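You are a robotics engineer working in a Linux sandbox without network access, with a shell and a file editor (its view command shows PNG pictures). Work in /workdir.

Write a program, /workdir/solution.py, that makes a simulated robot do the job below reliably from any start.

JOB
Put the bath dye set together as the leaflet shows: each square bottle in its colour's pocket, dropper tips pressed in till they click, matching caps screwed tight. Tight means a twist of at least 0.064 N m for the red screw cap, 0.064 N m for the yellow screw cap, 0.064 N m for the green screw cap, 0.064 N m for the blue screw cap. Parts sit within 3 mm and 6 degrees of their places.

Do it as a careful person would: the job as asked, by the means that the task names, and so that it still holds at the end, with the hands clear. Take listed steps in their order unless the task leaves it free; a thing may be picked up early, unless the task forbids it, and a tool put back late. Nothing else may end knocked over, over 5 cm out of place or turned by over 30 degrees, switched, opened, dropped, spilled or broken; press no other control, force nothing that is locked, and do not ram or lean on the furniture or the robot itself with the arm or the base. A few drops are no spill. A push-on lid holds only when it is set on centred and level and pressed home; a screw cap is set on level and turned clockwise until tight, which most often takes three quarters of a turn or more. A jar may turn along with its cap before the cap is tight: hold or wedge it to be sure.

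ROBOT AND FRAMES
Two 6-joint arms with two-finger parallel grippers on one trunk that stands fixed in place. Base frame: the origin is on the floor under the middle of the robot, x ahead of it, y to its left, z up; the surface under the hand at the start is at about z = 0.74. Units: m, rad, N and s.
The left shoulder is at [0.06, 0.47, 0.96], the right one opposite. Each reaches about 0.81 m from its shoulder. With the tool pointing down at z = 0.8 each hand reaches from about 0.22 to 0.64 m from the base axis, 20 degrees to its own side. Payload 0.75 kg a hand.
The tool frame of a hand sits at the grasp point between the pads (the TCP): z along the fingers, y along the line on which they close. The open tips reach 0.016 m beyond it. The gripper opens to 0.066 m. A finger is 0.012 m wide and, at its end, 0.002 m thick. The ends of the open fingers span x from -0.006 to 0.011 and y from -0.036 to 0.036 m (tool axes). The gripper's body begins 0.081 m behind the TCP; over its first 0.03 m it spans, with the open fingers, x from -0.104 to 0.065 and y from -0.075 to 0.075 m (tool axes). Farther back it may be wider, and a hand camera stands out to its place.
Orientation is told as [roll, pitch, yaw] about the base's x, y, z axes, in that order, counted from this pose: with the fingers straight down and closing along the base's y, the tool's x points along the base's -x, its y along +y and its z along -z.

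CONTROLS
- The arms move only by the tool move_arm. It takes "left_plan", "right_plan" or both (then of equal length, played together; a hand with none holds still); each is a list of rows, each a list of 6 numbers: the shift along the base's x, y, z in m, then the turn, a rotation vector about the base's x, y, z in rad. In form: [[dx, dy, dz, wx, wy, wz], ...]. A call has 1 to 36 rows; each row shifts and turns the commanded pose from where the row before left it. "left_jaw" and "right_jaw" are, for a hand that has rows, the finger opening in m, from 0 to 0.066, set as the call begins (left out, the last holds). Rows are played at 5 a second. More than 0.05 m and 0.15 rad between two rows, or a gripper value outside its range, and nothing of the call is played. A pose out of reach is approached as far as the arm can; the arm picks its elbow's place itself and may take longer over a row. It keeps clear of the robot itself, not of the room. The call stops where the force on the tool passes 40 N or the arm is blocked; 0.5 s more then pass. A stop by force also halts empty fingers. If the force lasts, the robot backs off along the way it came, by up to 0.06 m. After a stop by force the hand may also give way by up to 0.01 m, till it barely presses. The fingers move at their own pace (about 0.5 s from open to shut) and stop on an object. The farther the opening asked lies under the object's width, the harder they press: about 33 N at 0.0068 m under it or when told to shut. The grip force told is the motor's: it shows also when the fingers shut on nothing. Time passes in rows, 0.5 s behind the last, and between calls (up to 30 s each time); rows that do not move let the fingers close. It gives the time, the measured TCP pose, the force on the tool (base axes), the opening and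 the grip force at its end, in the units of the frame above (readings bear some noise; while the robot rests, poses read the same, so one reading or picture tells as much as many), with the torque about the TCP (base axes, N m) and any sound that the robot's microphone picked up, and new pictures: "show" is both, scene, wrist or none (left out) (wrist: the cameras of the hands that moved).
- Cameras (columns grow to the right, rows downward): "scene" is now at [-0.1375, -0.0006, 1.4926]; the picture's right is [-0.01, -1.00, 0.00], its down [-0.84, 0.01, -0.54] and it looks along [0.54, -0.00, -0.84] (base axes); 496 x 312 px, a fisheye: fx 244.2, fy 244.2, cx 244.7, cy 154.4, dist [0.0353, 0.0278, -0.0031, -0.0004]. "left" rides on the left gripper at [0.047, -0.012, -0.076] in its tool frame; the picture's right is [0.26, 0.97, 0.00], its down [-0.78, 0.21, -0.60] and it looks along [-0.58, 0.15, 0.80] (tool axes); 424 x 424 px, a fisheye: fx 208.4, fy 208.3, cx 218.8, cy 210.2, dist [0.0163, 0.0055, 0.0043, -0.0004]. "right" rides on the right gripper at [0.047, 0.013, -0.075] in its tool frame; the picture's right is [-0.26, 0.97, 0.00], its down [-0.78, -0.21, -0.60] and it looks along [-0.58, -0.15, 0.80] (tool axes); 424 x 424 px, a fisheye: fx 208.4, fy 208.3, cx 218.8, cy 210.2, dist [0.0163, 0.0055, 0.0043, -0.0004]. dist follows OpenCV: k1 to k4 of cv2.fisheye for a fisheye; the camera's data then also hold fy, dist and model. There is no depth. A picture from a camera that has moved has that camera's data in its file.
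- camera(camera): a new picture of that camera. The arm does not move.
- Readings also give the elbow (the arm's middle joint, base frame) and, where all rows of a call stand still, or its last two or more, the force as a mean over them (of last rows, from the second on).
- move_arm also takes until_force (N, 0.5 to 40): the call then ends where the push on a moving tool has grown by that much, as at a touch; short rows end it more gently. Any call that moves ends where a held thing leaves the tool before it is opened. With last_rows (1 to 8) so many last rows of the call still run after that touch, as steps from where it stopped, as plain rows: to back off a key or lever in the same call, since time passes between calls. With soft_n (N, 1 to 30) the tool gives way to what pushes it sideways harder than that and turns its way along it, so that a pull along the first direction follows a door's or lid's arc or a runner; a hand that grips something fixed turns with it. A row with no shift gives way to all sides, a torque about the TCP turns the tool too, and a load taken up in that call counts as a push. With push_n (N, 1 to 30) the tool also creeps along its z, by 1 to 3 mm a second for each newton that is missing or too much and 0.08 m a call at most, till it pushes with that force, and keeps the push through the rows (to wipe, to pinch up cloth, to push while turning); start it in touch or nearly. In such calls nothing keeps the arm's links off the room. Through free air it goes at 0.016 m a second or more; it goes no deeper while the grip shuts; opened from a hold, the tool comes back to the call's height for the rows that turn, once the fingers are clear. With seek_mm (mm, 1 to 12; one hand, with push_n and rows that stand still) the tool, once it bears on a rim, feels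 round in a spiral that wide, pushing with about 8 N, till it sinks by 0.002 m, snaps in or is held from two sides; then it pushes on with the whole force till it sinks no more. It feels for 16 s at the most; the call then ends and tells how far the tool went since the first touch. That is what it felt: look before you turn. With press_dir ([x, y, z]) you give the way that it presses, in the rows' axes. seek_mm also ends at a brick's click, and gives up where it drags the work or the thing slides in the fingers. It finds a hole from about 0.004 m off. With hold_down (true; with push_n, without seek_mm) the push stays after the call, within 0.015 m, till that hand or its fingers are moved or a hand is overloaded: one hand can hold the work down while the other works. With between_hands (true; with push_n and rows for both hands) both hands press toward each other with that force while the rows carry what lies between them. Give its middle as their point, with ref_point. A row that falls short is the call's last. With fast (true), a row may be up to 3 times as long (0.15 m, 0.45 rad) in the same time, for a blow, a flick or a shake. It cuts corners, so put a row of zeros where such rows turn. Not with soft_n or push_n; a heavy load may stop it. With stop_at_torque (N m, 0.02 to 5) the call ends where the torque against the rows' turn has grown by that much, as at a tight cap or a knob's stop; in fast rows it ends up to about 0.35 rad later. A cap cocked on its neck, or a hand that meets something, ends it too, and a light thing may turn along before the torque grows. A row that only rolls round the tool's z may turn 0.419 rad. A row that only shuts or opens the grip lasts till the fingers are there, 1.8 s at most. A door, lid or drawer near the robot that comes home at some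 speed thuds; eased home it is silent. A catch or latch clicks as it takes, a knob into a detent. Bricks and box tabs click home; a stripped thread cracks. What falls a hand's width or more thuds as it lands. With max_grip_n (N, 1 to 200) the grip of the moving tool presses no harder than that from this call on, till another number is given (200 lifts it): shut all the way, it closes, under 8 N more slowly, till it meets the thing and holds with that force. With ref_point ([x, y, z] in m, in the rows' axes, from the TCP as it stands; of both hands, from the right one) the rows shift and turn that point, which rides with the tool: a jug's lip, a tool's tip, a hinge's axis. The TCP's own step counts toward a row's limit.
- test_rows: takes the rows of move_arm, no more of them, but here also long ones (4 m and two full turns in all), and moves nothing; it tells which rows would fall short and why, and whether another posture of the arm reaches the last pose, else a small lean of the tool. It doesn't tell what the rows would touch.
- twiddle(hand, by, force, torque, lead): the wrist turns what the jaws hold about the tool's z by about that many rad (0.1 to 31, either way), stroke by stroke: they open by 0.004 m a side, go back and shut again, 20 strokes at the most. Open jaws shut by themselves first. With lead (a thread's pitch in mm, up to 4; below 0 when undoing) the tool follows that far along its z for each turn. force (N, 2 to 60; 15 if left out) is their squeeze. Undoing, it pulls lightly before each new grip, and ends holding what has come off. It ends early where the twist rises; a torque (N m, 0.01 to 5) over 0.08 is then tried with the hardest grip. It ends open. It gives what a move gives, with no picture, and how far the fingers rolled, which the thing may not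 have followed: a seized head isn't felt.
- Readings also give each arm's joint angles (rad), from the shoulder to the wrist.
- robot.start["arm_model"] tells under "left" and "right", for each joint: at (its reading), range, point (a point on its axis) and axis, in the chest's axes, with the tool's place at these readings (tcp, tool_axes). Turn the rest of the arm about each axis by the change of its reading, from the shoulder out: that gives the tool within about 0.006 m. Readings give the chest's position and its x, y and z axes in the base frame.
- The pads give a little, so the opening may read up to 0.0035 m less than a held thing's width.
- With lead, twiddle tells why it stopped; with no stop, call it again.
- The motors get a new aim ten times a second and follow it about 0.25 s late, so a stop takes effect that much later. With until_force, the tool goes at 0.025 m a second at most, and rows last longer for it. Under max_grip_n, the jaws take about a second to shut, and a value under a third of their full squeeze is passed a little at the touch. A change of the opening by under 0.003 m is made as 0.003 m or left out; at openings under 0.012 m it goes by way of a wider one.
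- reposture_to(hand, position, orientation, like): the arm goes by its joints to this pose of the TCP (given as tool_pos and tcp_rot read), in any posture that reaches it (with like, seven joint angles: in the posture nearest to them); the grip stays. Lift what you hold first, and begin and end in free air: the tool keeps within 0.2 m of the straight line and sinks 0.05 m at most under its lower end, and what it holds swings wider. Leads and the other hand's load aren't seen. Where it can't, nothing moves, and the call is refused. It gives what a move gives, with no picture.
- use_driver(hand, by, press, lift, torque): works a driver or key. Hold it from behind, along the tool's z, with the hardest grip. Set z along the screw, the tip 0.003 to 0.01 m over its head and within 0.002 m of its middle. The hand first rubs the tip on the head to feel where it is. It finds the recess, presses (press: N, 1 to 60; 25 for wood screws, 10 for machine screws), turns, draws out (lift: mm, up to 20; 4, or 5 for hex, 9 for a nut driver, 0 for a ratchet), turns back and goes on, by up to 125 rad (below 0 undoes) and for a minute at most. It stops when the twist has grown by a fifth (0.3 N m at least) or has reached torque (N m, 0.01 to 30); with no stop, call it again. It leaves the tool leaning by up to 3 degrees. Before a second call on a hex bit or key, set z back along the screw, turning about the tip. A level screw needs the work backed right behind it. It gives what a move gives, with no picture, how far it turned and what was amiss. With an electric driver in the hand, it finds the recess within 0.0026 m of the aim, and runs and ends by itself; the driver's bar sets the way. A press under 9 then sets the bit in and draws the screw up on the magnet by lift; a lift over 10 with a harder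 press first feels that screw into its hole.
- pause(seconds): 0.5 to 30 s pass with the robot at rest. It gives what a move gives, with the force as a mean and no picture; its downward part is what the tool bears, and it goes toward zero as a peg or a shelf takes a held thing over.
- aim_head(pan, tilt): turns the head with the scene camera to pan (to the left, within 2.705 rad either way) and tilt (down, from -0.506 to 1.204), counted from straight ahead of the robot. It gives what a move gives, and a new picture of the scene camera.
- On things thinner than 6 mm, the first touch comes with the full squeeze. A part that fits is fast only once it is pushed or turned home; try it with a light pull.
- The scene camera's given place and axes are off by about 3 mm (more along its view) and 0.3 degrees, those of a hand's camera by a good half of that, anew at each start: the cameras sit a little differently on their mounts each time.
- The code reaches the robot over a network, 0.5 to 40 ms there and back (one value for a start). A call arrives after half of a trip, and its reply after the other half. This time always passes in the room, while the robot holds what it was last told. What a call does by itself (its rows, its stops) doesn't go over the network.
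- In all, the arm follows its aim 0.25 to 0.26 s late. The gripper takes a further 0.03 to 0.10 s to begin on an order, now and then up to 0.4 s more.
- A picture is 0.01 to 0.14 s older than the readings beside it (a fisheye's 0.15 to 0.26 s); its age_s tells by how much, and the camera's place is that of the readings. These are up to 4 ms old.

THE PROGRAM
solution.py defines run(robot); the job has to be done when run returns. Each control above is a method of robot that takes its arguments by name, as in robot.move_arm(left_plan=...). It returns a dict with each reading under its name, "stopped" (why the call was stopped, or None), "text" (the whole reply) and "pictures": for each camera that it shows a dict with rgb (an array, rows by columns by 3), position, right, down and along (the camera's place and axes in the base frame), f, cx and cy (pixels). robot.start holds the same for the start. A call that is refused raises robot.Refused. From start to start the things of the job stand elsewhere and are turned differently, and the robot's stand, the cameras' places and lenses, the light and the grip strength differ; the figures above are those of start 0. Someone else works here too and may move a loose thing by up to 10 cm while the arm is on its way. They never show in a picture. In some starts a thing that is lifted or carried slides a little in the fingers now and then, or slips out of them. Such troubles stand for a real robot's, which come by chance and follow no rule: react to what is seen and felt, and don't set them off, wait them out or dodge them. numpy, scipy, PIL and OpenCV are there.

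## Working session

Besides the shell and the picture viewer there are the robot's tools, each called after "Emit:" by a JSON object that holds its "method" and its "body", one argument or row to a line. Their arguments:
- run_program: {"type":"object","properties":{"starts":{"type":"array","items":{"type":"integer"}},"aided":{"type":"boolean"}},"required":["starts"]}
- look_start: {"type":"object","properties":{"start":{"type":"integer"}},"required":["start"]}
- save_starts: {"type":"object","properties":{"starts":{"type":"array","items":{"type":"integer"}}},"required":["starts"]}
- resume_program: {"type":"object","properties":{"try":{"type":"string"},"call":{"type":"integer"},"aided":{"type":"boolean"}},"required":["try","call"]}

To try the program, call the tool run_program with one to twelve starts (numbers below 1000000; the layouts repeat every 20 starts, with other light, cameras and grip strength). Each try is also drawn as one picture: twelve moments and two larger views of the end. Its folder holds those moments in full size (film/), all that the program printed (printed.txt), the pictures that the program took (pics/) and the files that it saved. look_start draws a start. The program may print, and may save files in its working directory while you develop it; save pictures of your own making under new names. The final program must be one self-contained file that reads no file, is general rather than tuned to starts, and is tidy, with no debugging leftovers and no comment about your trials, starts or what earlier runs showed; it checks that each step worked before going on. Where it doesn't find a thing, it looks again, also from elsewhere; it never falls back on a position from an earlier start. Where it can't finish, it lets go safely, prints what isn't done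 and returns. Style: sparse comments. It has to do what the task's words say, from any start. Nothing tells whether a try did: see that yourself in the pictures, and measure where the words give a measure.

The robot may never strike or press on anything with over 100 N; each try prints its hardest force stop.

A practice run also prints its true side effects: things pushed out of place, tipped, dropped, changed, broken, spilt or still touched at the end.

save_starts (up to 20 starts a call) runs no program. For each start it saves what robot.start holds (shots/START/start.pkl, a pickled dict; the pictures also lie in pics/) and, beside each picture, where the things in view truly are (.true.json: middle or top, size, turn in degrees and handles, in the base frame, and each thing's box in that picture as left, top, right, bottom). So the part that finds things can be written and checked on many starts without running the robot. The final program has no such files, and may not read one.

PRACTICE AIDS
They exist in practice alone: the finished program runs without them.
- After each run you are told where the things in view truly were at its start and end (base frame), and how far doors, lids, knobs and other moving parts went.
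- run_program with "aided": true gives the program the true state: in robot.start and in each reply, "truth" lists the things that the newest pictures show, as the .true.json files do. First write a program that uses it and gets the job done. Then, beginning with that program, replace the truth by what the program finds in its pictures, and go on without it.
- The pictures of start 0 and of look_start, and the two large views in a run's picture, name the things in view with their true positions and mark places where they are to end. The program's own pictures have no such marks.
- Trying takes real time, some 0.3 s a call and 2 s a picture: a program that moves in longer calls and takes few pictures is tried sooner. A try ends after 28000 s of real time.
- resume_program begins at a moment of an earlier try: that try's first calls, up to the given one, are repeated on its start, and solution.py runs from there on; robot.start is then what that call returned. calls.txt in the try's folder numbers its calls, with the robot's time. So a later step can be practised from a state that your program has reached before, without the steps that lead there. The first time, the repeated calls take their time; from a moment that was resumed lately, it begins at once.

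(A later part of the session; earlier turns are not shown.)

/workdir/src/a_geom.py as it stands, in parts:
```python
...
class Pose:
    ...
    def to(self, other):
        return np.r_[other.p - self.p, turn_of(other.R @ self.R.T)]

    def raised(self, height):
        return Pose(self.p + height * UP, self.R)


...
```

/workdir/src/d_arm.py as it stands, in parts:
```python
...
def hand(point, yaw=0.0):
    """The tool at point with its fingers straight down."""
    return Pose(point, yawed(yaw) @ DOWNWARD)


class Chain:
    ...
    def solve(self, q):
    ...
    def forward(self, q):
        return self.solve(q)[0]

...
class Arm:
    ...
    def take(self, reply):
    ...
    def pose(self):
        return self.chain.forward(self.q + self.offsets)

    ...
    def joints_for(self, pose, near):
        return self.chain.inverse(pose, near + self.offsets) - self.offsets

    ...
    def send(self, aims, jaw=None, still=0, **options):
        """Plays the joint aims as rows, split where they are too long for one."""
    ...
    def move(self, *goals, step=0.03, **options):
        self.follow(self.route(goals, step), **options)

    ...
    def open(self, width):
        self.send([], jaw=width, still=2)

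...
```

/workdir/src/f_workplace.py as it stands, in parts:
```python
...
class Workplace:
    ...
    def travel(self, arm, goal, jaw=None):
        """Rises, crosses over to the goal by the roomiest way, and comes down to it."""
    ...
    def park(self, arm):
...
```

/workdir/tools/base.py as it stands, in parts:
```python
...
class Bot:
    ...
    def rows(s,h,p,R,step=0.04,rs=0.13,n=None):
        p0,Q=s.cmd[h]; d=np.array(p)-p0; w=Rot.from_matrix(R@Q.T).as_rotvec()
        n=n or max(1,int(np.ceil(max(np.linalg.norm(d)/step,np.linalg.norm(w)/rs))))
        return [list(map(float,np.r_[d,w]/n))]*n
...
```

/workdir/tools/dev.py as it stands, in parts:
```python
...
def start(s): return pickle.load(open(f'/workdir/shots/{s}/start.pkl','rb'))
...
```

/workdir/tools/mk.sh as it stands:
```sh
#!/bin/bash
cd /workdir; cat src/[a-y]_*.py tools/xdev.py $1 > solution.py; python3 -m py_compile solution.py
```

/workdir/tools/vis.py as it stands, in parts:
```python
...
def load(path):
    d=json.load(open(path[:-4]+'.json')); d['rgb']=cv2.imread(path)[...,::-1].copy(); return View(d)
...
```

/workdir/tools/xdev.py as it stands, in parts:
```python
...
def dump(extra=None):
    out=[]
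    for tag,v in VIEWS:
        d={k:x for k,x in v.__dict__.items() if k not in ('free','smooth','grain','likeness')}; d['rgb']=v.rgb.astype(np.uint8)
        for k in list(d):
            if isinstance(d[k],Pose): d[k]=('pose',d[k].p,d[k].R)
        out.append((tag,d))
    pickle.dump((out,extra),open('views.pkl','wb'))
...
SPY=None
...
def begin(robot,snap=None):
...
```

```bash
cd /workdir; grep -v "fit fit_mount" runs/019_start7/printed.txt | cut -c1-260 | sed -n 1,175p
```

```text
[5 6.7]    match 0.68 [331.55 -27.27 774.  ] yaw -96.0
[5 6.7]    v0 fit find_stand 488/534 at [333.73 -28.11 773.74] moved [ 2.18 -0.85 -0.26] [ 0.02 -0.09  2.41]
[5 6.7]    v0 fit __init__ 94/122 at [308.73 119.3  740.  ] moved [2.73 1.3  0.  ] [0.01 0.   0.34]
[8 16.2]    match 0.65 [333.7  -31.11 774.  ] yaw -90.6
[8 16.2]    v1 fit calibrate 488/534 at [333.23 -33.06 770.8 ] moved [-0.46 -1.94 -3.2 ] [ 0.47 -0.61 -1.52]
[8 16.2] left offsets [-0.52 -0.25  0.06  0.91  0.24 -1.97] stand [333.81 -31.   774.01] yaw -93.5 misfit 0.7
[11 20.1]    v2 fit calibrate 423/476 at [333.17 -31.06 773.91] moved [-0.64 -0.05 -0.1 ] [ 0.12 -0.12 -0.06]
[11 20.1] left offsets [-0.62 -0.35  0.26  1.16  0.23 -1.85] stand [332.73 -30.71 774.08] yaw -93.4 misfit 0.7
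[14 25.1]    v3 fit calibrate 469/484 at [333.01 -30.61 774.43] moved [0.28 0.1  0.35] [ 0.09  0.29 -0.01]
[14 25.1] left offsets [-0.53 -0.34  0.27  1.06  0.13 -1.62] stand [332.83 -31.35 774.09] yaw -93.2 misfit 0.9
[17 30.1]    v4 fit calibrate 443/483 at [332.86 -31.39 773.99] moved [ 0.02 -0.04 -0.1 ] [0.05 0.26 0.04]
[17 30.1] left offsets [-0.52 -0.36  0.29  1.02  0.1  -1.63] stand [332.95 -31.43 774.1 ] yaw -93.3 misfit 0.9
[19 35.6]    match 0.68 [331.55 -27.27 774.  ] yaw -96.0
[19 35.6]    v5 fit find_stand 492/534 at [333.74 -28.07 773.72] moved [ 2.19 -0.81 -0.28] [ 0.01 -0.1   2.39]
[22 44.9]    match 0.67 [330.18 -36.87 774.  ] yaw -93.6
[22 44.9]    v6 fit calibrate 484/534 at [329.77 -36.81 772.09] moved [-0.41  0.06 -1.91] [-0.13  2.01  1.47]
[22 44.9] right offsets [ 0.53 -0.05 -0.11 -1.38 -1.    2.11] stand [334.66 -29.45 773.99] yaw -93.5 misfit 0.6
[25 48.6]    v7 fit calibrate 465/481 at [334.63 -29.38 773.7 ] moved [-0.03  0.07 -0.29] [ 0.09  0.4  -0.12]
[25 48.6] right offsets [ 0.62 -0.05 -0.11 -1.51 -1.06  2.31] stand [334.69 -29.02 773.98] yaw -93.7 misfit 0.7
[28 53.9]    v8 fit calibrate 451/496 at [334.38 -29.02 773.58] moved [-0.31  0.01 -0.4 ] [ 0.13 -0.11  0.  ]
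[28 53.9] right offsets [ 0.55 -0.14  0.01 -1.46 -1.    2.08] stand [334.5  -30.   774.01] yaw -93.5 misfit 0.7
[31 58.4]    v9 fit calibrate 512/534 at [334.45 -30.09 773.96] moved [-0.04 -0.09 -0.05] [0.03 0.39 0.08]
[31 58.4] right offsets [ 0.58 -0.14 -0.02 -1.53 -1.02  2.12] stand [334.71 -29.88 774.07] yaw -93.5 misfit 0.7
[33 63.5]    match 0.67 [331.55 -27.27 774.  ] yaw -96.0
[33 63.5]    v10 fit find_stand 489/534 at [333.74 -28.11 773.74] moved [ 2.19 -0.85 -0.26] [ 0.03 -0.08  2.43]
[33 63.5] SNAP red bottle
[36 71.1]       scan bottle red 0.18 [(0.8, [224.0, 261.0])]
[36 71.1]       scan bottle yellow 0.18 [(0.85, [218.0, 393.0])]
[36 71.1]       scan bottle green 0.18 [(0.78, [226.0, 197.0])]
[36 71.1]       scan bottle blue 0.18 [(0.81, [220.0, 327.0])]
[36 71.1]    noted [('red bottle', [224.0, 261.0]), ('yellow bottle', [218.0, 393.0]), ('green bottle', [226.0, 197.0]), ('blue bottle', [220.0, 327.0])]
[36 71.1] == pick left red bottle [223.73 260.96 744.  ] yaw 0.0
[37 78.7]    open left p [295.03 280.78 944.2 ] F [-3.5, 2.9, -0.5] Mz -0.04 gap 52.0 g 0.2
[39 78.7]    not admitted [223.73 257.56 802.5 ] yaw 90.0
[40 78.7]    not admitted [223.73 264.36 802.5 ] yaw -90.0
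[43 81.4]       scan bottle red 0.018 [(0.8, [222.0, 261.0])]
[43 81.4]    v12 fit sight 204/290 at [221.92 260.83 743.13] moved [-0.23 -0.13 -0.87] [-0.3  -0.06 -4.86]
[43 81.4]       in tool [ 49.3   -1.22 126.32] red stock bottle [0.222, 0.261, 0.782] y-85 t0
[45 84.2]    settled left p [224.34 259.64 843.63] err [-0.97 -1.5   0.5 ] [-0.24  0.01  0.11] F [2.8, -4.3, -2.4] Mz 0.01 gap 52.0 g 0.0
[47 85.3]       scan bottle red 0.005 [(0.8, [222.0, 261.0])]
[47 85.3]    v13 fit sight 155/236 at [222.26 260.43 744.02] moved [ 0.34 -0.41  0.89] [-0.17 -0.08  0.16]
[47 85.3]       in tool [ 1.76  1.17 99.51] 
[50 89.0]    settled left p [226.32 260.6  806.02] err [ 0.67 -0.14  0.5 ] [-0.42  0.06  0.22] F [2.9, -3.0, -1.9] Mz -0.02 gap 52.0 g 0.0
[52 90.0]       scan bottle red 0.005 [(0.84, [221.0, 261.0])]
[52 90.0]    v14 fit sight 119/222 at [221.79 260.36 744.27] moved [-0.47 -0.07  0.25] [-0.02 -0.17 -0.07]
[52 90.0]       in tool [ 4.35  0.43 61.75] 
[54 92.3]    settled left p [225.05 260.35 801.82] err [-0.12 -0.32 -0.95] [-0.03 -0.19  0.12] F [2.3, -2.1, -1.3] Mz 0.02 gap 52.0 g 0.2
[55 93.8]    shut left p [225.05 260.17 802.02] F [1.6, -1.3, 0.4] Mz 0.08 gap 33.2 g 24.3
[56 95.4] == place left red bottle [221.79 260.36 744.27] yaw 5.2
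[59 100.3]    v15 fit sight_load 99/154 at [343.83  63.52 786.2 ] moved [-0.03 -0.35  1.04] [ 0.04  0.05 -0.03]
[59 100.3]       held [ 3.78  0.02 56.5 ] [-0.05 -0.04  0.03] | red stock bottle [0.344, 0.064, 0.823] y-3 t1
[59 100.3]    v15 fit sight_stand 187/195 at [332.23 -30.77 774.57] moved [-1.52 -2.66  0.57] [-0.12  0.26  0.02]
[63 103.7]    settled left p [345.75  65.45 836.45] err [-0.2  -0.08  0.64] [0.32 0.01 0.23] F [0.9, -1.5, -3.2] Mz -0.02 gap 33.2 g 24.2
[65 104.7]    v16 fit sight_load 110/157 at [345.37  61.37 780.48] moved [-0.02 -0.1   0.12] [-0.03  0.04 -0.  ]
[65 104.7]       held [ 3.88  0.03 56.37] [-0.09 -0.01  0.03] | red stock bottle [0.345, 0.063, 0.817] y-3 t1
[65 104.7]    v16 fit sight_stand 184/191 at [332.11 -30.95 774.68] moved [-0.12 -0.18  0.1 ] [-0.02  0.13  0.04]
[71 109.9]    settled left p [345.18  66.05 831.86] err [-0.7   0.6  -1.86] [ 0.14 -0.08 -0.08] F [2.1, -1.7, 0.9] Mz 0.01 gap 33.2 g 24.0
[72 110.6]       push 0.0 left p [345.9   64.75 831.27] err [ 0.23 -0.63  2.41] [-0.09 -0.08 -0.2 ] F [-3.8, 5.6, 1.2] Mz -0.01 gap 33.2 g 23.5
[73 111.4]       push 2.0 left p [345.21  65.24 827.48] err [-0.46 -0.14 -0.79] [0.04 0.03 0.15] F [2.0, -1.8, 2.5] Mz -0.07 gap 33.2 g 23.6
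[74 112.1]       push 0.0 left p [345.41  65.43 825.68] err [-0.25  0.06  1.21] [ 0.03  0.08 -0.36] F [0.4, -1.0, 1.7] Mz 0.02 gap 33.2 g 24.4
[75 112.9]       push 0.0 left p [346.13  65.24 823.48] err [ 0.47 -0.13  0.8 ] [-0.08 -0.08  0.11] F [1.0, -1.1, 1.1] Mz 0.01 gap 33.2 g 23.9
[76 113.6]       push 0.0 left p [345.34  65.54 820.99] err [-0.32  0.16  0.51] [-0.08  0.03 -0.35] F [0.1, -1.3, 1.0] Mz 0.0 gap 33.2 g 24.3
[77 114.4]       push 0.0 left p [346.15  65.15 819.58] err [ 0.48 -0.22  1.59] [ 0.04 -0.2   0.17] F [-4.8, 3.9, 1.2] Mz -0.01 gap 33.2 g 23.7
[78 115.1]       push 0.0 left p [345.86  65.24 816.79] err [ 0.19 -0.13  0.21] [ 0.04 -0.09  0.18] F [0.8, -0.9, 1.6] Mz -0.04 gap 33.2 g 23.9
[79 115.9]       push 0.0 left p [345.17  65.23 814.2 ] err [-0.49 -0.14  0.41] [ 0.04  0.02 -0.22] F [0.9, -0.2, 1.6] Mz -0.02 gap 33.2 g 24.1
[80 116.6]       push 0.0 left p [345.38  65.43 812.11] err [-0.28  0.05  0.91] [ 0.05  0.13 -0.04] F [-0.2, -0.4, 1.7] Mz -0.05 gap 33.2 g 23.8
[81 117.4]       push 0.0 left p [345.6   65.44 809.8 ] err [-0.07  0.07  0.69] [-0.07 -0.1  -0.09] F [1.0, -1.3, 1.0] Mz 0.0 gap 33.2 g 24.1
[82 118.1]       push 0.0 left p [346.32  64.05 808.81] err [ 0.66 -1.33  2.01] [-0.36 -0.2   0.14] F [-0.6, 3.1, 0.7] Mz -0.04 gap 33.2 g 24.1
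[83 118.8]       push 2.0 left p [346.32  64.24 808.31] err [ 0.66 -1.13  2.5 ] [-0.36 -0.15 -0.14] F [3.0, -6.5, 11.8] Mz 0.05 gap 33.2 g 24.4
[84 119.6]       push 4.0 left p [346.12  64.16 808.3 ] err [ 0.46 -1.22  2.99] [-0.25 -0.38 -0.2 ] F [-0.8, -2.4, 10.3] Mz 0.03 gap 33.2 g 23.5
[85 120.4]       push 6.0 left p [346.33  64.44 808.32] err [ 0.66 -0.93  3.02] [-0.48 -0.14 -0.2 ] F [1.5, -1.9, 12.7] Mz -0.02 gap 33.2 g 24.5
[85 120.4]    lowered left 5.6 left p [346.33  64.44 808.32] err [ 0.66 -0.93  5.6 ] [-0.48 -0.14 -0.2 ] F [1.5, -1.9, 12.7] Mz -0.02 gap 33.2 g 24.5
[87 122.2]    open left p [345.63  64.54 808.32] F [2.2, -4.1, -0.1] Mz -0.01 gap 47.2 g 0.1
[88 123.8] SNAP yellow bottle
[88 123.8] == pick left yellow bottle [217.72 392.87 744.  ] yaw 0.0
[90 123.8]    not admitted [217.72 389.47 802.5 ] yaw 90.0
[91 123.8]    not admitted [217.72 396.27 802.5 ] yaw -90.0
[94 130.1]       scan bottle yellow 0.018 [(0.87, [216.0, 394.0])]
[94 130.1]    v17 fit sight 202/292 at [216.6  393.26 743.04] moved [ 0.46 -0.41 -0.96] [-0.2  -0.16 -2.44]
[94 130.1]       in tool [ 49.86   0.66 126.84] yellow stock bottle [0.217, 0.393, 0.782] y-93 t0
[100 136.7]    settled left p [220.31 392.78 841.91] err [ 0.32 -0.33 -1.13] [-0.09  0.02  0.31] F [0.1, 1.3, 2.5] Mz 0.0 gap 52.2 g 0.0
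[102 137.7]       scan bottle yellow 0.005 [(0.83, [217.0, 393.0])]
[102 137.7]    v18 fit sight 166/236 at [216.84 393.13 743.48] moved [ 0.25 -0.13  0.44] [-0.1  -0.1   0.16]
[102 137.7]       in tool [ 2.37  0.71 98.05] 
[105 141.3]    settled left p [219.99 393.32 804.26] err [-0.25  0.33 -0.72] [ 0.47  0.05 -0.35] F [-0.1, -1.8, 4.4] Mz 0.06 gap 52.2 g 0.0
[107 142.3]       scan bottle yellow 0.005 [(0.87, [216.0, 393.0])]
[107 142.3]    v19 fit sight 118/222 at [216.61 392.55 743.87] moved [-0.23 -0.59  0.39] [-0.03 -0.21 -0.09]
[107 142.3]       in tool [ 2.6  -1.63 59.79] 
[110 145.4]    settled left p [219.55 392.65 801.89] err [-0.46  0.24 -0.48] [-0.04 -0.   -0.14] F [-0.1, -0.2, 3.8] Mz -0.01 gap 52.2 g 0.0
[111 147.0]    shut left p [219.06 392.94 801.1 ] F [1.3, -0.9, 11.9] Mz 0.04 gap 33.2 g 24.1
[112 148.6] == place left yellow bottle [216.61 392.55 743.87] yaw -2.4
[115 154.8]    v20 fit sight_load 94/160 at [341.27   3.72 787.29] moved [ 0.03 -0.54  1.63] [ 0.33  0.02 -0.  ]
[115 154.8]       held [ 3.46 -0.03 56.39] [-0.04 -0.33 -0.  ] | yellow stock bottle [0.341, 0.005, 0.824] y-4 t2
[115 154.8]    v20 fit sight_stand 203/208 at [332.37 -31.19 774.35] moved [ 0.26 -0.24 -0.33] [-0.02  0.12  0.02]
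[121 160.0]    settled left p [342.93   3.45 836.11] err [0.48 0.21 0.57] [-0.13 -0.04  0.18] F [-4.2, 6.8, -2.1] Mz -0.01 gap 33.2 g 24.3
[123 161.0]    v21 fit sight_load 116/157 at [342.4   -0.98 780.41] moved [-0.13 -0.17  0.44] [ 0.07  0.02 -0.  ]
[123 161.0]       held [ 3.64  0.09 55.95] [-0.07 -0.4  -0.  ] | yellow stock bottle [0.342, 0.001, 0.816] y-4 t1
[123 161.0]    v21 fit sight_stand 204/212 at [332.45 -31.02 774.31] moved [ 0.08  0.17 -0.04] [-0.06  0.03  0.04]
[125 162.8]    settled left p [342.53   3.75 833.91] err [-0.08  0.04  0.9 ] [ 0.    0.06 -0.03] F [-3.4, 7.4, -1.5] Mz 0.03 gap 33.2 g 24.0
[126 163.6]       push 0.0 left p [342.34   3.56 832.1 ] err [ 0.02 -0.04  1.19] [-0.17 -0.16 -0.02] F [-0.1, 0.2, -0.9] Mz 0.01 gap 33.2 g 24.2
[127 164.3]       push 0.0 left p [343.05   2.56 832.91] err [ 0.73 -1.04  3.81] [-0.29 -0.16 -0.02] F [-4.9, 6.8, -0.4] Mz -0.01 gap 33.2 g 23.6
[128 165.1]       push 2.0 left p [342.65   3.15 831.91] err [ 0.33 -0.44  2.  ] [-0.29 -0.1   0.04] F [0.6, -2.4, 0.8] Mz -0.02 gap 33.2 g 24.6
[129 165.8]       push 4.0 left p [342.65   3.35 831.61] err [ 0.33 -0.24  2.7 ] [-0.29 -0.1   0.04] F [-0.9, 2.3, 0.2] Mz -0.01 gap 33.2 g 23.8
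[130 166.8]       push 6.0 left p [341.85   3.35 830.21] err [-0.47 -0.24  1.59] [-0.11 -0.16  0.04] F [-0.3, 0.7, 2.0] Mz 0.01 gap 33.2 g 23.8
[131 167.5]       push 0.0 left p [342.65   3.75 830.12] err [0.33 0.16 2.91] [-0.29 -0.05 -0.19] F [-3.5, 4.8, -1.0] Mz 0.02 gap 33.2 g 23.8
[132 168.3]       push 2.0 left p [343.15   2.55 832.72] err [ 0.84 -1.04  5.6 ] [-0.4  -0.04 -0.2 ] F [-4.5, 8.5, -0.1] Mz -0.02 gap 33.2 g 23.7
[133 169.0]       push 4.0 left p [342.55   3.85 830.41] err [0.23 0.26 0.69] [-0.11 -0.05 -0.02] F [1.9, -0.8, 0.3] Mz 0.04 gap 33.2 g 24.0
[134 169.8]       push 0.0 left p [342.35   3.05 831.01] err [ 0.03 -0.55  3.6 ] [-0.17 -0.05  0.04] F [-3.3, 5.9, -0.6] Mz 0.01 gap 33.2 g 23.8
[135 170.5]       push 2.0 left p [343.16   2.96 830.61] err [ 0.84 -0.64  2.59] [-0.29 -0.22  0.04] F [-0.3, -0.3, 0.7] Mz 0.01 gap 33.2 g 24.3
[136 171.2]       push 4.0 left p [341.77   3.45 827.62] err [-0.55 -0.15  0.01] [-0.39 -0.04  0.17] F [3.1, -6.6, 2.7] Mz 0.06 gap 33.2 g 24.4
[137 172.1]       push 0.0 left p [343.07   2.56 829.81] err [ 0.75 -1.04  5.19] [-0.4  -0.21  0.04] F [0.5, -1.1, -0.1] Mz 0.03 gap 33.2 g 23.9
[138 172.8]       push 2.0 left p [342.96   2.86 829.71] err [ 0.64 -0.74  2.89] [-0.29 -0.28 -0.01] F [0.2, -1.2, 0.2] Mz -0.04 gap 33.2 g 24.1
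[139 173.6]       push 4.0 left p [342.16   3.35 828.62] err [-0.16 -0.25  1.91] [-0.17 -0.05  0.1 ] F [1.8, -1.1, 0.7] Mz -0.01 gap 33.2 g 24.3
[140 174.3]       push 0.0 left p [343.36   2.66 830.21] err [ 1.04 -0.93  4.59] [-0.41 -0.33  0.05] F [-4.2, 7.0, -0.3] Mz -0.01 gap 33.2 g 24.1
[141 175.1]       push 2.0 left p [342.97   1.56 830.72] err [ 0.65 -2.04  3.51] [-0.52 -0.21  0.04] F [-2.7, 3.6, 0.2] Mz 0.01 gap 33.2 g 24.4
[142 175.8]       push 4.0 left p [342.25   3.24 829.42] err [-0.07 -0.35  1.7 ] [-0.05  0.06  0.09] F [0.9, -1.2, 0.6] Mz -0.03 gap 33.2 g 24.5
[143 176.6]       push 0.0 left p [342.16   3.24 828.01] err [-0.16 -0.35  1.59] [-0.05 -0.05  0.04] F [1.4, -2.7, 0.9] Mz -0.01 gap 33.2 g 24.4
[144 177.3]       push 0.0 left p [342.16   3.14 827.52] err [-0.16 -0.45  2.5 ] [-0.17 -0.05  0.04] F [1.6, -2.1, 0.6] Mz 0.01 gap 33.2 g 23.9
[145 178.1]       push 2.0 left p [342.47   2.65 826.82] err [ 0.15 -0.94  2.3 ] [-0.28 -0.16  0.05] F [-5.3, 8.6, -0.6] Mz 0.01 gap 33.2 g 24.7
[146 178.8]       push 4.0 left p [341.87   3.44 824.72] err [-0.45 -0.15  0.9 ] [-0.16 -0.05  0.17] F [2.6, -3.0, 1.4] Mz 0.05 gap 33.2 g 24.1
[147 179.6]       push 0.0 left p [343.18   1.75 826.22] err [ 0.86 -1.85  4.5 ] [-0.29 -0.16 -0.01] F [-7.8, 10.7, -1.1] Mz 0.08 gap 33.2 g 24.3
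[148 180.3]       push 2.0 left p [343.18   1.74 826.12] err [ 0.86 -1.85  2.9 ] [-0.17 -0.16 -0.01] F [1.1, -0.7, 0.2] Mz 0.03 gap 33.2 g 24.5
[149 181.1]       push 4.0 left p [343.28   2.13 825.83] err [ 0.96 -1.46  2.71] [-0.28  0.07 -0.13] F [2.7, -3.7, -1.0] Mz -0.02 gap 33.2 g 24.4
[150 181.8]       push 6.0 left p [342.58   3.03 824.03] err [ 0.26 -0.56  1.2 ] [-0.16  0.12 -0.01] F [3.1, -3.1, -0.2] Mz 0.02 gap 33.2 g 23.4
[151 182.6]       push 0.0 left p [342.58   3.03 823.63] err [ 0.26 -0.56  2.6 ] [-0.16  0.06 -0.01] F [0.7, -0.8, 0.5] Mz 0.02 gap 33.2 g 24.4
[152 183.3]       push 2.0 left p [343.29   2.94 822.72] err [ 0.97 -0.65  2.09] [-0.29 -0.17 -0.  ] F [-0.8, 1.4, 1.0] Mz -0.01 gap 33.2 g 23.8
[153 184.1]       push 4.0 left p [341.99   3.54 820.63] err [-0.33 -0.06  0.9 ] [-0.28 -0.05  0.12] F [1.2, -2.9, 1.6] Mz 0.01 gap 33.2 g 23.6
[154 184.8]       push 0.0 left p [343.09   2.04 823.22] err [ 0.77 -1.55  5.6 ] [-0.28 -0.16  0.11] F [-2.2, 1.2, 0.6] Mz 0.03 gap 33.2 g 23.9
[155 185.6]       push 2.0 left p [343.     2.04 822.83] err [ 0.68 -1.55  2.6 ] [-0.4  -0.16 -0.23] F [0.8, -1.3, 0.8] Mz -0.04 gap 33.2 g 23.8
[156 186.4]       push 4.0 left p [342.19   2.83 820.03] err [-0.13 -0.77  0.21] [-0.05  0.06  0.11] F [-0.9, 0.7, 1.0] Mz 0.01 gap 33.2 g 23.7
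[157 187.2]       push 0.0 left p [342.2    2.93 818.83] err [-0.12 -0.67  1.8 ] [-0.05  0.06  0.11] F [-0.4, -0.1, 0.3] Mz 0.02 gap 33.2 g 23.7
[158 187.9]       push 0.0 left p [342.2    3.03 818.63] err [-0.12 -0.57  2.8 ] [-0.05  0.06  0.11] F [-0.2, 1.3, 0.4] Mz 0.01 gap 33.2 g 23.8
[159 188.6]       push 2.0 left p [342.61   2.83 817.03] err [ 0.29 -0.76  1.4 ] [-0.28 -0.05  0.12] F [0.8, -3.2, 0.6] Mz 0.0 gap 33.2 g 23.7
[160 189.4]       push 0.0 left p [342.61   3.03 816.73] err [ 0.29 -0.56  2.7 ] [-0.22 -0.06  0.07] F [1.3, -1.5, 0.4] Mz 0.04 gap 33.2 g 24.0
[161 190.1]       push 2.0 left p [342.61   3.03 816.53] err [ 0.29 -0.56  2.8 ] [-0.22 -0.06  0.07] F [0.7, -2.5, 1.5] Mz 0.0 gap 33.2 g 24.4
[162 190.9]       push 4.0 left p [342.11   3.33 815.63] err [-0.21 -0.26  2.1 ] [-0.28 -0.05  0.19] F [1.1, -3.9, 2.0] Mz 0.05 gap 33.2 g 24.4
[163 191.6]       push 6.0 left p [341.91   3.33 814.63] err [-0.4  -0.27  2.  ] [-0.22 -0.06  0.19] F [-4.4, 6.1, 0.3] Mz 0.04 gap 33.2 g 23.9
[164 192.4]       push 0.0 left p [342.93   1.83 815.73] err [ 0.61 -1.76  4.1 ] [-0.4  -0.17 -0.1 ] F [-4.0, 7.1, -0.9] Mz 0.01 gap 33.2 g 24.2
[165 193.2]       push 2.0 left p [341.82   3.43 812.53] err [-0.5  -0.16 -0.21] [-0.28 -0.17  0.03] F [1.4, -5.0, 0.7] Mz 0.01 gap 33.2 g 23.7
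[165 193.2]    lowered left 10.5 left p [341.82   3.43 812.53] err [-0.5  -0.16 10.52] [-0.28 -0.17  0.03] F [1.4, -5.0, 0.7] Mz 0.01 gap 33.2 g 23.7
[168 196.1]    settled left p [341.72   3.55 836.91] err [-0.91 -0.16  1.9 ] [-0.11  0.01 -0.15] F [1.1, -2.0, 0.6] Mz -0.01 gap 33.2 g 24.2
[170 197.1]    v22 fit sight_load 111/158 at [340.42  -0.74 780.55] moved [ 0.01  0.05 -0.17] [-0.02  0.05  0.02]
[170 197.1]       held [ 3.59  0.08 56.12] [-0.12 -0.37 -0.02] | yellow stock bottle [0.34, 0.001, 0.816] y-4 t1
[170 197.1]    v22 fit sight_stand 203/212 at [332.36 -31.19 774.6 ] moved [-0.08 -0.16  0.29] [-0.04  0.04  0.05]
[174 200.5]    settled left p [342.23   3.85 834.01] err [-0.25  0.32  0.57] [ 0.02  0.07 -0.19] F [-3.4, 5.7, -0.3] Mz -0.02 gap 33.2 g 23.9
[175 201.3]       push 0.0 left p [342.75   2.46 833.31] err [ 0.59 -0.92  2.29] [-0.39 -0.26 -0.06] F [0.1, -1.1, 1.1] Mz 0.05 gap 33.2 g 24.2
[176 202.0]       push 2.0 left p [342.35   2.75 831.01] err [ 0.19 -0.63  0.7 ] [-0.15 -0.15  0.11] F [-2.5, 3.9, 0.6] Mz -0.01 gap 33.2 g 23.9
[177 202.8]       push 0.0 left p [342.36   2.75 830.01] err [ 0.2  -0.63  2.  ] [-0.27 -0.15  0.12] F [0.7, -1.9, 0.8] Mz -0.03 gap 33.2 g 24.2
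[178 203.5]       push 2.0 left p [342.16   3.34 827.42] err [-0.   -0.05  0.41] [-0.03  0.07  0.12] F [-2.0, 3.3, 0.9] Mz 0.03 gap 33.2 g 24.0
[179 204.2]       push 0.0 left p [342.17   3.14 826.42] err [ 0.   -0.25  2.  ] [-0.03  0.08  0.35] F [-0.1, 0.3, 1.5] Mz 0.06 gap 33.2 g 23.7
[180 205.0]       push 2.0 left p [342.38   3.24 823.82] err [ 0.21 -0.15  0.4 ] [-0.15 -0.04  0.13] F [1.0, -2.1, 1.8] Mz 0.03 gap 33.2 g 23.5
[181 205.8]       push 0.0 left p [342.48   2.84 823.02] err [ 0.32 -0.55  2.2 ] [-0.15 -0.04  0.13] F [-1.4, 2.9, 1.3] Mz 0.0 gap 33.2 g 23.8
[182 206.5]       push 2.0 left p [342.69   3.04 820.42] err [ 0.53 -0.34  0.39] [-0.15 -0.21  0.02] F [-0.1, -2.0, 1.2] Mz -0.01 gap 33.2 g 24.0
[183 207.2]       push 0.0 left p [342.9    2.74 818.02] err [ 0.74 -0.65  0.61] [-0.04 -0.16  0.02] F [-3.9, 7.7, -0.5] Mz 0.0 gap 33.2 g 24.0
[184 208.0]       push 0.0 left p [343.02   1.84 817.43] err [ 0.86 -1.55  2.41] [-0.38 -0.15  0.14] F [0.7, -0.3, 1.0] Mz 0.04 gap 33.2 g 24.0
[185 208.7]       push 2.0 left p [342.91   3.24 814.92] err [ 0.75 -0.15  0.49] [-0.09 -0.28  0.26] F [1.2, -2.9, 2.3] Mz 0.01 gap 33.2 g 24.2
[186 209.5]       push 0.0 left p [342.33   2.23 813.73] err [ 0.16 -1.16  1.81] [-0.27 -0.16 -0.14] F [-0.1, 0.1, -0.1] Mz 0.0 gap 33.2 g 23.7
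[187 210.2]       push 0.0 left p [342.73   3.23 811.93] err [ 0.56 -0.15  1.19] [-0.14 -0.22  0.38] F [1.2, -1.5, 1.1] Mz 0.02 gap 33.2 g 24.0
[188 211.0]       push 0.0 left p [342.73   2.63 811.23] err [ 0.57 -0.75  2.3 ] [-0.15 -0.28  0.16] F [-4.6, 9.1, -0.6] Mz 0.03 gap 33.2 g 23.6
[189 211.8]       push 2.0 left p [342.84   3.12 808.13] err [ 0.68 -0.26 -0.09] [-0.15 -0.17  0.05] F [2.1, -2.8, 9.2] Mz 0.01 gap 33.2 g 23.8
[190 212.6]       push 0.0 left p [342.94   3.02 808.13] err [ 0.78 -0.36  3.  ] [-0.15 -0.17  0.05] F [-2.2, 2.5, 8.3] Mz -0.03 gap 33.2 g 23.8
[191 213.4]       push 2.0 left p [342.95   3.13 808.03] err [ 0.79 -0.26  2.9 ] [-0.38 -0.22  0.05] F [0.5, -0.6, 13.0] Mz -0.01 gap 33.2 g 23.8
[192 214.2]       push 4.0 left p [343.04   2.82 808.14] err [ 0.88 -0.56  3.1 ] [-0.15 -0.16  0.16] F [-4.3, 8.2, 5.4] Mz 0.0 gap 33.2 g 23.7
[193 214.9]       push 6.0 left p [343.05   2.73 808.03] err [ 0.88 -0.66  2.9 ] [-0.26 -0.28  0.17] F [2.3, -2.7, 15.8] Mz 0.07 gap 33.2 g 24.3
[193 214.9]    lowered left 5.6 left p [343.05   2.73 808.03] err [ 0.88 -0.66  5.59] [-0.26 -0.28  0.17] F [2.3, -2.7, 15.8] Mz 0.07 gap 33.2 g 24.3
[195 216.6]    open left p [343.04   2.64 808.92] F [1.0, -1.2, 0.1] Mz -0.02 gap 47.2 g 0.1
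[196 218.2] SNAP green bottle
[196 218.2] == pick left green bottle [226.39 196.57 744.  ] yaw 10.0
[200 222.9]       scan bottle green 0.018 [(0.8, [225.0, 195.0])]
[200 222.9]    v23 fit sight 225/289 at [225.18 194.88 744.19] moved [ 0.43 -0.04  0.19] [-0.25 -0.36 -2.38]
[200 222.9]       in tool [ 52.95   5.12 129.54] green stock bottle [0.225, 0.195, 0.782] y-84 t0
[201 224.7]    settled left p [228.52 193.51 847.4 ] err [-0.02 -1.82  3.21] [-0.32 -0.38  0.26] F [0.8, -0.2, 2.4] Mz 0.03 gap 52.2 g 0.0
[203 225.7]       scan bottle green 0.005 [(0.78, [224.0, 195.0])]
[203 225.7]    v24 fit sight 150/237 at [225.27 194.58 744.36] moved [ 0.09 -0.31  0.18] [-0.09 -0.13 -0.22]
[203 225.7]       in tool [  2.74   1.41 102.31] 
```

```bash
cd /workdir && cut -c1-330 runs/019_start7/printed.txt | grep -n "SNAP"; cut -c1-330 runs/019_start7/printed.txt | sed -n '/SNAP dropper/,/Traceback/p'
```

```text
34:[33 63.5] SNAP red bottle
82:[88 123.8] SNAP yellow bottle
175:[196 218.2] SNAP green bottle
199:[223 246.6] SNAP green bottle
238:[268 295.0] SNAP blue bottle
262:[298 328.6] SNAP blue bottle
303:[348 380.2] SNAP dropper tip of the red bottle
[348 380.2] SNAP dropper tip of the red bottle
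[351 384.9]       scan dropper tip red 0.18 [(0.81, [338.0, -442.0]), (0.79, [341.0, -273.0]), (0.78, [341.0, -330.0]), (0.73, [339.0, -386.0]), (0.35, [415.0, -354.0])]
[351 384.9]       scan cap red 0.18 [(0.91, [276.0, -327.0]), (0.35, [443.0, -335.0])]
[351 384.9]       scan cap yellow 0.18 [(0.86, [277.0, -450.0])]
[351 384.9]       scan cap green 0.18 [(0.77, [275.0, -267.0])]
[351 384.9]       scan cap blue 0.18 [(0.86, [275.0, -388.0])]
[351 384.9]    noted [('dropper tip of the red', [338.0, -442.0]), ('dropper tip of the yel', [341.0, -273.0]), ('dropper tip of the gre', [341.0, -330.0]), ('dropper tip of the blu', [339.0, -386.0]), ('red cap', [276.0, -327.0]), ('yellow cap', [277.0, -450.0]), ('green cap', [275.0, -267.0]), ('blue cap', [275.0, -388.0])]
[351 384.9] == pick right dropper tip of the red bottle [ 338.43 -442.22  754.8 ] yaw 0.0
[352 387.8]    open right p [ 294.4  -337.99  927.92] F [4.1, 1.2, -1.1] Mz 0.0 gap 32.0 g 0.1
[355 395.5]       scan dropper tip red 0.018 [(0.84, [338.0, -441.0])]
[355 395.5]    v42 fit sight 93/100 at [ 338.07 -441.22  758.13] moved [-0.36 -0.59  3.33] [-0.04 -0.06  0.  ]
[355 395.5]       in tool [48.32 -2.72 66.95] dropper tip [0.334, -0.273, 0.764] y-90 t0; dropper tip [0.334, -0.329, 0.764] y-90 t0; dropper tip [0.334, -0.385, 0.764] y-90 t0; dropper tip [0.333, -0.441, 0.764] y-90 t0
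[358 399.3] move_arm TEXT right hand out of reach, approached as far as the arm can: row 2 (row 2: joint 6 at its end (1 is at the shoulder); short by 0.005 m and 0.017 rad)
Trying again: the right arm was stopped: it cannot get there.
[360 401.2]    open right p [ 336.95 -439.69  804.71] F [-3.1, -0.6, -0.6] Mz 0.05 gap 44.0 g 0.1
[361 402.5] move_arm TEXT right hand out of reach, approached as far as the arm can: row 3 (row 3: joint 6 at its end (1 is at the shoulder); short by 0.007 m and 0.017 rad)
[361 402.5] END pictures 44
Traceback (most recent call last):
```

```bash
cd /workdir && ls runs/019_start7 | head -30; sed -n '125,133p;352,362p' runs/019_start7/calls.txt | cut -c1-400; python3 -c "
import pickle
s=pickle.load(open('shots/7/start.pkl','rb')); print(s['arm_model']['right']['range']); print(s['text'][:1500] if 'text' in s else s.keys())"; sed -n '199,302p' runs/019_start7/printed.txt | grep -v "push\|scan" | cut -c1-220
```

```text
calls.txt
film
film.png
pics
printed.txt
snap_196.pkl
snap_223.pkl
snap_268.pkl
snap_298.pkl
snap_33.pkl
snap_348.pkl
snap_88.pkl
solution.py
views.pkl
125 162.8 s move_arm
126 163.6 s move_arm
127 164.3 s move_arm
128 165.1 s move_arm
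129 165.8 s move_arm
130 166.8 s move_arm
131 167.5 s move_arm
132 168.3 s move_arm
133 169.0 s move_arm
352 387.8 s move_arm
353 394.5 s move_arm
354 395.5 s pause
355 395.5 s camera
356 397.3 s move_arm
357 398.4 s move_arm
358 399.3 s move_arm
359 400.0 s move_arm
360 401.2 s move_arm
361 402.5 s move_arm
[[-3.05433, 3.05433], [-1.81514, 1.22173], [0.0, 0.0], [0.03491, 3.10669], [-3.05433, 3.05433], [-1.8326, 2.19911], [-3.05433, 3.05433]]
time_s: 0.0
left_tool_pos: [0.3535, -0.0168, 0.9605]
left_tcp_rot: [0.012, 0.007, -0.002]
left_force: [0.4, 1.1, -0.3]
left_moment: [-0.03, -0.02, -0.03]
left_finger_gap: 0.066
left_grasp_force: 0.0
left_joint angles: [1.028, 1.007, 0.0, 0.257, 0.0, 1.892, 1.026]
left_elbow: [0.2071, 0.226, 1.0701]
right_tool_pos: [0.381, -0.4572, 1.0236]
right_tcp_rot: [0.0, 0.009, 0.002]
right_force: [0.0, -0.3, -0.2]
right_moment: [-0.02, -0.01, 0.02]
right_finger_gap: 0.066
right_grasp_force: 0.2
right_joint angles: [0.04, -0.11, 0.0, 1.819, 0.0, 1.443, 0.038]
right_elbow: [0.086, -0.4691, 1.2651]
chest position: [-0.0001, -0.0, 0.9599]
chest axes: [[1.0, 0.0, 0.0], [0.0, 1.0, 0.0], [0.0, 0.0, 1.0]]
head pan, tilt: [0.145, 1.168]
[223 246.6] SNAP green bottle
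[223 246.6] == pick right green bottle [260.53  57.04 740.  ] yaw 0.0
[225 251.6]    open right p [ 218.68 -400.56  982.74] F [0.8, -0.9, 0.5] Mz -0.01 gap 52.0 g 0.0
[229 257.2]    v27 fit sight 194/292 at [262.21  59.01 739.92] moved [ 0.16  0.45 -0.08] [ 0.2  -0.01 -0.42]
[229 257.2]       in tool [ 42.16   5.17 118.99] green stock bottle [0.259, 0.059, 0.778] y-91 t0
[232 260.7]    settled right p [266.03  57.67 840.35] err [ 0.42 -1.31  0.43] [-0.36 -0.14 -0.02] F [-0.4, -1.6, -2.9] Mz -0.07 gap 52.0 g 0.0
[234 261.7]    v28 fit sight 151/237 at [262.08  59.23 739.93] moved [-0.13  0.22  0.02] [-0.06 -0.05 -0.01]
[234 261.7]       in tool [  4.89   1.27 102.01] 
[236 264.7]    settled right p [266.25  59.   800.66] err [ 0.77 -0.21 -0.77] [ 0.   -0.1  -0.11] F [-3.4, -9.6, 0.5] Mz 0.03 gap 52.0 g 0.0
[238 265.7]    v29 fit sight 112/222 at [262.07  59.73 740.46] moved [-0.    0.49  0.52] [ 0.15 -0.13 -0.31]
[238 265.7]       in tool [ 4.38  0.48 60.2 ] 
[239 266.9]    settled right p [266.14  59.71 798.77] err [ 0.66  0.02 -0.19] [ 0.12 -0.09  0.03] F [-0.9, -1.8, 1.6] Mz -0.01 gap 52.0 g 0.1
[240 268.5]    shut right p [265.92  60.9  798.77] F [2.1, 2.4, 5.5] Mz 0.03 gap 33.2 g 24.1
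[241 270.1] == place right green bottle [262.07  59.73 740.46] yaw -0.7
[244 275.6]    v30 fit sight_load 101/158 at [339.76 -61.79 793.96] moved [-0.26 -0.2   0.54] [ 0.23 -0.11 -0.  ]
[244 275.6]       held [ 4.37  0.25 57.77] [ 0.1  -0.23  0.  ] | green stock bottle [0.338, -0.062, 0.831] y-4 t1
[244 275.6]    v30 fit sight_stand 229/247 at [334.67 -29.87 774.63] moved [2.31 1.32 0.04] [ 0.18 -0.25 -0.1 ]
[246 277.5]    settled right p [341.51 -57.25 836.65] err [ 0.25 -0.64 -0.74] [ 0.14 -0.07  0.06] F [1.1, 0.6, 1.2] Mz 0.01 gap 33.2 g 23.6
[248 278.6]    v31 fit sight_load 95/157 at [340.36 -61.99 778.7 ] moved [-0.07 -0.02  0.29] [ 0.16 -0.06  0.03]
[248 278.6]       held [ 4.4   0.32 57.48] [ 0.14 -0.4  -0.03] | green stock bottle [0.338, -0.062, 0.815] y-3 t0
[248 278.6]    v31 fit sight_stand 222/235 at [334.73 -30.06 774.52] moved [ 0.05 -0.19 -0.12] [-0.03 -0.07  0.02]
[253 282.6]    settled right p [341.81 -56.54 835.04] err [0.45 0.04 0.05] [ 0.11  0.06 -0.05] F [-2.5, -4.1, 0.8] Mz -0.07 gap 33.2 g 23.9
[265 291.6]    lowered left 5.1 right p [341.23 -56.2  809.05] err [0.01 0.45 5.07] [ 0.14 -0.07 -0.02] F [-0.1, -0.8, 16.9] Mz 0.02 gap 33.2 g 23.8
[267 293.4]    open right p [341.13 -56.   809.25] F [0.8, 1.2, -0.3] Mz -0.05 gap 47.2 g 0.1
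[268 295.0] SNAP blue bottle
[268 295.0] == pick left blue bottle [219.83 327.08 744.  ] yaw 0.0
[273 302.2]    v32 fit sight 226/292 at [219.52 327.   743.46] moved [ 0.48 -0.08 -0.54] [-0.34 -0.23  0.44]
[273 302.2]       in tool [ 47.23  -0.14 125.83] blue stock bottle [0.22, 0.327, 0.782] y-90 t0
[274 304.1]    settled left p [223.72 326.76 845.03] err [ 0.8  -0.27  1.57] [-0.25 -0.33  0.12] F [3.7, -2.4, -2.2] Mz -0.04 gap 52.2 g 0.1
[276 305.1]    v33 fit sight 169/235 at [219.67 326.68 743.82] moved [ 0.15 -0.33  0.36] [-0.1  -0.02  0.08]
[276 305.1]       in tool [  3.92  -0.2  101.09] 
[279 308.8]    settled left p [223.04 327.   804.57] err [-0.04  0.29 -0.75] [-0.08 -0.14  0.04] F [2.6, -3.3, -3.0] Mz 0.03 gap 52.2 g 0.0
[281 309.8]    v34 fit sight 131/221 at [219.3  326.62 744.05] moved [-0.37 -0.05  0.23] [ 0.06 -0.18 -0.03]
[281 309.8]       in tool [ 3.99 -0.54 60.51] 
[284 312.7]    settled left p [222.55 327.41 801.4 ] err [-0.15  0.75 -1.15] [0.32 0.21 0.25] F [-2.9, 1.7, 3.2] Mz -0.02 gap 52.2 g 0.0
[285 314.2]    shut left p [222.85 326.62 801.3 ] F [-2.4, 2.2, 0.6] Mz -0.06 gap 33.2 g 24.0
[286 315.8] == put_down left blue bottle [219.3  326.62 744.05] yaw 0.5
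[290 320.9]    v35 fit sight_load 84/157 at [258.35  59.16 763.67] moved [-0.45  0.39 -0.01] [-0.07 -0.31  0.  ]
[290 320.9]       held [ 3.5   0.39 57.36] [ 0.08 -0.31 -0.01] | blue stock bottle [0.257, 0.059, 0.801] y-90 t0
[295 325.1]    lowered left 8.0 left p [266.46  54.75 797.31] err [ 1.65 -1.78  7.96] [-0.25  0.1   0.18] F [2.3, -1.0, 13.8] Mz -0.01 gap 33.2 g 23.9
[297 327.0]    open left p [266.66  54.73 797.72] F [-0.8, 1.5, -1.0] Mz 0.03 gap 52.2 g 0.0
[298 328.6] SNAP blue bottle
[298 328.6] == pick right blue bottle [262.55  54.96 740.  ] yaw 0.0
[303 338.2]    v36 fit sight 195/292 at [263.71  55.49 741.37] moved [0.42 0.54 1.37] [ 0.28  0.13 -0.68]
[303 338.2]       in tool [ 47.4    6.97 115.34] blue stock bottle [0.262, 0.055, 0.778] y-91 t0
[305 341.0]    settled right p [268.06  54.95 838.82] err [ 0.94 -0.51 -2.55] [-0.2   0.16 -0.04] F [1.6, 4.6, -2.8] Mz 0.03 gap 52.2 g 0.0
[307 342.0]    v37 fit sight 183/234 at [263.34  56.03 741.31] moved [-0.37  0.54 -0.05] [ 0.1   0.04 -0.34]
[307 342.0]       in tool [ 4.45  1.08 98.02] 
[309 344.8]    settled right p [266.87  56.38 803.36] err [0.13 0.41 0.54] [ 0.02 -0.09 -0.32] F [-4.4, -9.8, 0.5] Mz 0.01 gap 52.2 g 0.2
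[311 345.8]    v38 fit sight 126/221 at [263.17  56.12 741.39] moved [-0.17  0.08  0.07] [ 0.03 -0.13 -0.05]
[311 345.8]       in tool [ 3.88 -0.58 62.06] 
[315 349.0]    settled right p [266.16  56.58 798.43] err [-0.42  0.53 -1.46] [ 0.3   0.21 -0.14] F [4.6, 12.4, -1.5] Mz -0.03 gap 52.2 g 0.1
[316 350.6]    shut right p [265.96  56.27 799.73] F [0.4, 2.9, -0.3] Mz -0.04 gap 33.3 g 24.4
[317 351.9] == place right blue bottle [263.17  56.12 741.39] yaw -1.1
[320 357.6]    v39 fit sight_load 90/168 at [ 335.79 -121.91  797.87] moved [-0.39 -0.01 -0.61] [ 0.18 -0.15  0.06]
[320 357.6]       held [ 2.8   0.39 57.66] [ 0.14 -0.19 -0.07] | blue stock bottle [0.333, -0.122, 0.834] y-3 t1
[320 357.6]    v39 fit sight_stand 167/180 at [334.91 -30.31 774.61] moved [ 0.18 -0.25  0.1 ] [ 0.02 -0.11  0.02]
[322 359.8]    settled right p [ 337.43 -121.43  835.64] err [-0.23 -0.89 -1.76] [-0.08 -0.03  0.1 ] F [-3.3, -4.2, -0.3] Mz -0.03 gap 33.3 g 24.1
[324 360.8]    v40 fit sight_load 93/168 at [ 336.91 -124.27  778.02] moved [0.   0.08 0.02] [ 0.11 -0.04  0.09]
[324 360.8]       held [ 2.73  0.39 57.64] [ 0.17 -0.3  -0.15] | blue stock bottle [0.334, -0.124, 0.814] y-3 t0
[324 360.8]    v40 fit sight_stand 156/167 at [334.73 -29.92 775.08] moved [-0.18  0.39  0.47] [ 0.01 -0.1   0.02]
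[330 365.5]    settled right p [ 337.62 -119.8   835.75] err [ 0.18  0.33 -0.07] [-0.09 -0.08 -0.06] F [-0.9, -1.0, -3.8] Mz 0.02 gap 33.3 g 24.4
[345 376.8]    lowered left 4.4 right p [ 337.49 -119.93  809.26] err [0.08 0.25 4.43] [ 0.28 -0.16 -0.02] F [-0.7, 0.3, 20.2] Mz -0.09 gap 33.3 g 24.4
[347 378.7]    open right p [ 337.39 -119.63  809.66] F [0.3, 0.0, -1.4] Mz 0.03 gap 47.2 g 0.0
```

```bash
cd /workdir && cat > tools/e11.py <<'EOF'
def run(robot):
    job=begin(robot); REC=[]
    L,R=job.arms
    for a in job.arms: job.park(a)
    def rec(a,tag): REC.append((tag,a.aim_q.copy(),a.q.copy(),a.reply[a.side+'_force'],a.reply[a.side+'_moment'],a.pose.p.copy(),a.chain.solve(a.q)[1],a.slack.copy()))
    for a in job.arms:
        for ang in (2.85,2.9,2.95,3.0,3.04):
            for sg in (1,-1):
                q=a.q.copy(); q[5]=sg*ang; rows=[]; prev=a.aim
                for t in (0.25,0.5,0.75,1):
                    qq=a.aim_q.copy(); qq[5]+=t*(sg*ang-qq[5]); P=a.chain.forward(qq); rows.append(prev.to(P).tolist()); prev=P
                print(a.side,sg*ang,SPY.test_rows(**{a.side+'_plan':rows})['text'][:150])
    a=L
    for spot in ((0.345,0.03),(0.33,0.105)):
        job.travel(a,hand((*spot,0.89),1.57),jaw=0.0); rec(a,'travel')
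        a.move(hand((*spot,0.87),1.57),step=0.008); rec(a,'move')
        a.move(hand((*spot,0.86),1.57),step=0.008); rec(a,'move')
        def down(d,n=1,still=0):
            q0=a.q; dq=a.joints_for(a.pose.raised(-d),q0)-q0; a0=a.aim_q
            a.send([a0+dq*(i+1)/n for i in range(n)],still=still); rec(a,f'down {d*1e3:.0f} n{n}')
        for i in range(5): down(0.003)
        for i in range(3): a.take(SPY.pause(seconds=1.0)); rec(a,'pause')
        for i in range(5): down(0.001)
        for i in range(3): down(0.008,2)
        a.take(SPY.pause(seconds=3.0)); rec(a,'pause')
        for i in range(20): down(0.003)
        for i in range(2): a.take(SPY.pause(seconds=1.0)); rec(a,'pause')
        for i in range(20): down(-0.003)
        a.move(hand((*spot,0.89),1.57),step=0.008); rec(a,'move')
    pickle.dump(REC,open('rec.pkl','wb'))
EOF
tools/mk.sh tools/e11.py
```

```text
(no output)
```

Emit:
{"method": "run_program", "body": {
  "starts": [7]
}}

```text
start 7: the program crashed; ended at 43 s after 58 calls; force stops 1, the hardest at 47 N; side effects: none; picture: runs/020_start7/film.png
truly, at the start (base frame, m): dye stand middle [0.331, -0.03, 0.757], turned -94.0 degrees; red stock bottle middle [0.222, 0.261, 0.782], turned -85.0 degrees; yellow stock bottle middle [0.217, 0.393, 0.782], turned -93.0 degrees; green stock bottle middle [0.225, 0.195, 0.782], turned -84.0 degrees; blue stock bottle middle [0.22, 0.327, 0.782], turned -90.0 degrees; dropper tip middle [0.334, -0.273, 0.764], turned -90.0 degrees; red screw cap middle [0.271, -0.327, 0.764], turned -90.0 degrees; dropper tip middle [0.334, -0.329, 0.764], turned -90.0 degrees; yellow screw cap middle [0.27, -0.447, 0.764], turned -90.0 degrees; dropper tip middle [0.334, -0.385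, 0.764], turned -90.0 degrees; green screw cap middle [0.271, -0.267, 0.764], turned -90.0 degrees; dropper tip middle [0.333, -0.441, 0.764], turned -90.0 degrees; blue screw cap middle [0.271, -0.387, 0.764], turned -90.0 degrees; spare cup middle [0.465, -0.06, 0.763], turned -90.0 degrees; spare cup middle [0.48, 0.04, 0.763], turned -90.0 degrees; measuring jug middle [0.465, -0.225, 0.812], turned -90.0 degrees
truly, at the end (base frame, m): dye stand middle [0.331, -0.03, 0.757], turned -94.0 degrees; red stock bottle middle [0.222, 0.261, 0.782], turned -85.0 degrees; yellow stock bottle middle [0.217, 0.393, 0.782], turned -93.0 degrees; green stock bottle middle [0.225, 0.195, 0.782], turned -84.0 degrees; blue stock bottle middle [0.22, 0.327, 0.782], turned -90.0 degrees; dropper tip middle [0.334, -0.273, 0.764], turned -90.0 degrees; red screw cap middle [0.271, -0.327, 0.764], turned -90.0 degrees; dropper tip middle [0.334, -0.329, 0.764], turned -90.0 degrees; yellow screw cap middle [0.27, -0.447, 0.764], turned -90.0 degrees; dropper tip middle [0.334, -0.385, 0.764], turned -90.0 degrees; green screw cap middle [0.271, -0.267, 0.764], turned -90.0 degrees; dropper tip middle [0.333, -0.441, 0.764], turned -90.0 degrees; blue screw cap middle [0.271, -0.387, 0.764], turned -90.0 degrees; spare cup middle [0.48, 0.04, 0.763], turned -90.0 degrees; spare cup middle [0.465, -0.06, 0.763], turned -90.0 degrees; cap tray middle [0.299, -0.357, 0.748], turned -90.0 degrees
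left 2.85 every row is in reach
left -2.85 every row is in reach
left 2.9 every row is in reach
left -2.9 every row is in reach
left 2.95 every row is in reach
left -2.95 every row is in reach
left 3.0 every row is in reach
left -3.0 every row is in reach
left 3.04 every row is in reach
left -3.04 every row is in reach
right 2.85 every row is in reach
right -2.85 every row is in reach
right 2.9 every row is in reach
right -2.9 every row is in reach
right 2.95 every row is in reach
right -2.95 every row is in reach
right 3.0 every row is in reach
right -3.0 every row is in reach
right 3.04 every row is in reach
right -3.04 every row is in reach
[58 42.9] move_arm TEXT stopped in row 1 (left hand): the force on the tool passed its limit at 47 N (the readings are from after the stop); the commanded pose is now the measured one
Traceback (most recent call last):
  File "solution.py", line 1527, in run
    for i in range(20): down(0.003)
                        ~~~~^^^^^^^
  File "solution.py", line 1521, in down
    a.send([a0+dq*(i+1)/n for i in range(n)],still=still); rec(a,f'down {d*1e3:.0f} n{n}')
    ~~~~~~^^^^^^^^^^^^^^^^^^^^^^^^^^^^^^^^^^^^^^^^^^^^^^^
  File "solution.py", line 702, in send
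    raise Setback(f"the {self.side} arm was stopped: {self.reply['stopped'] or 'it cannot get there'}")
<run_path>.Setback: the left arm was stopped: stopped in row 1 (left hand): the force on the tool passed its limit at 47 N (the readings are from after the stop); the commanded pose is now the measured one
```

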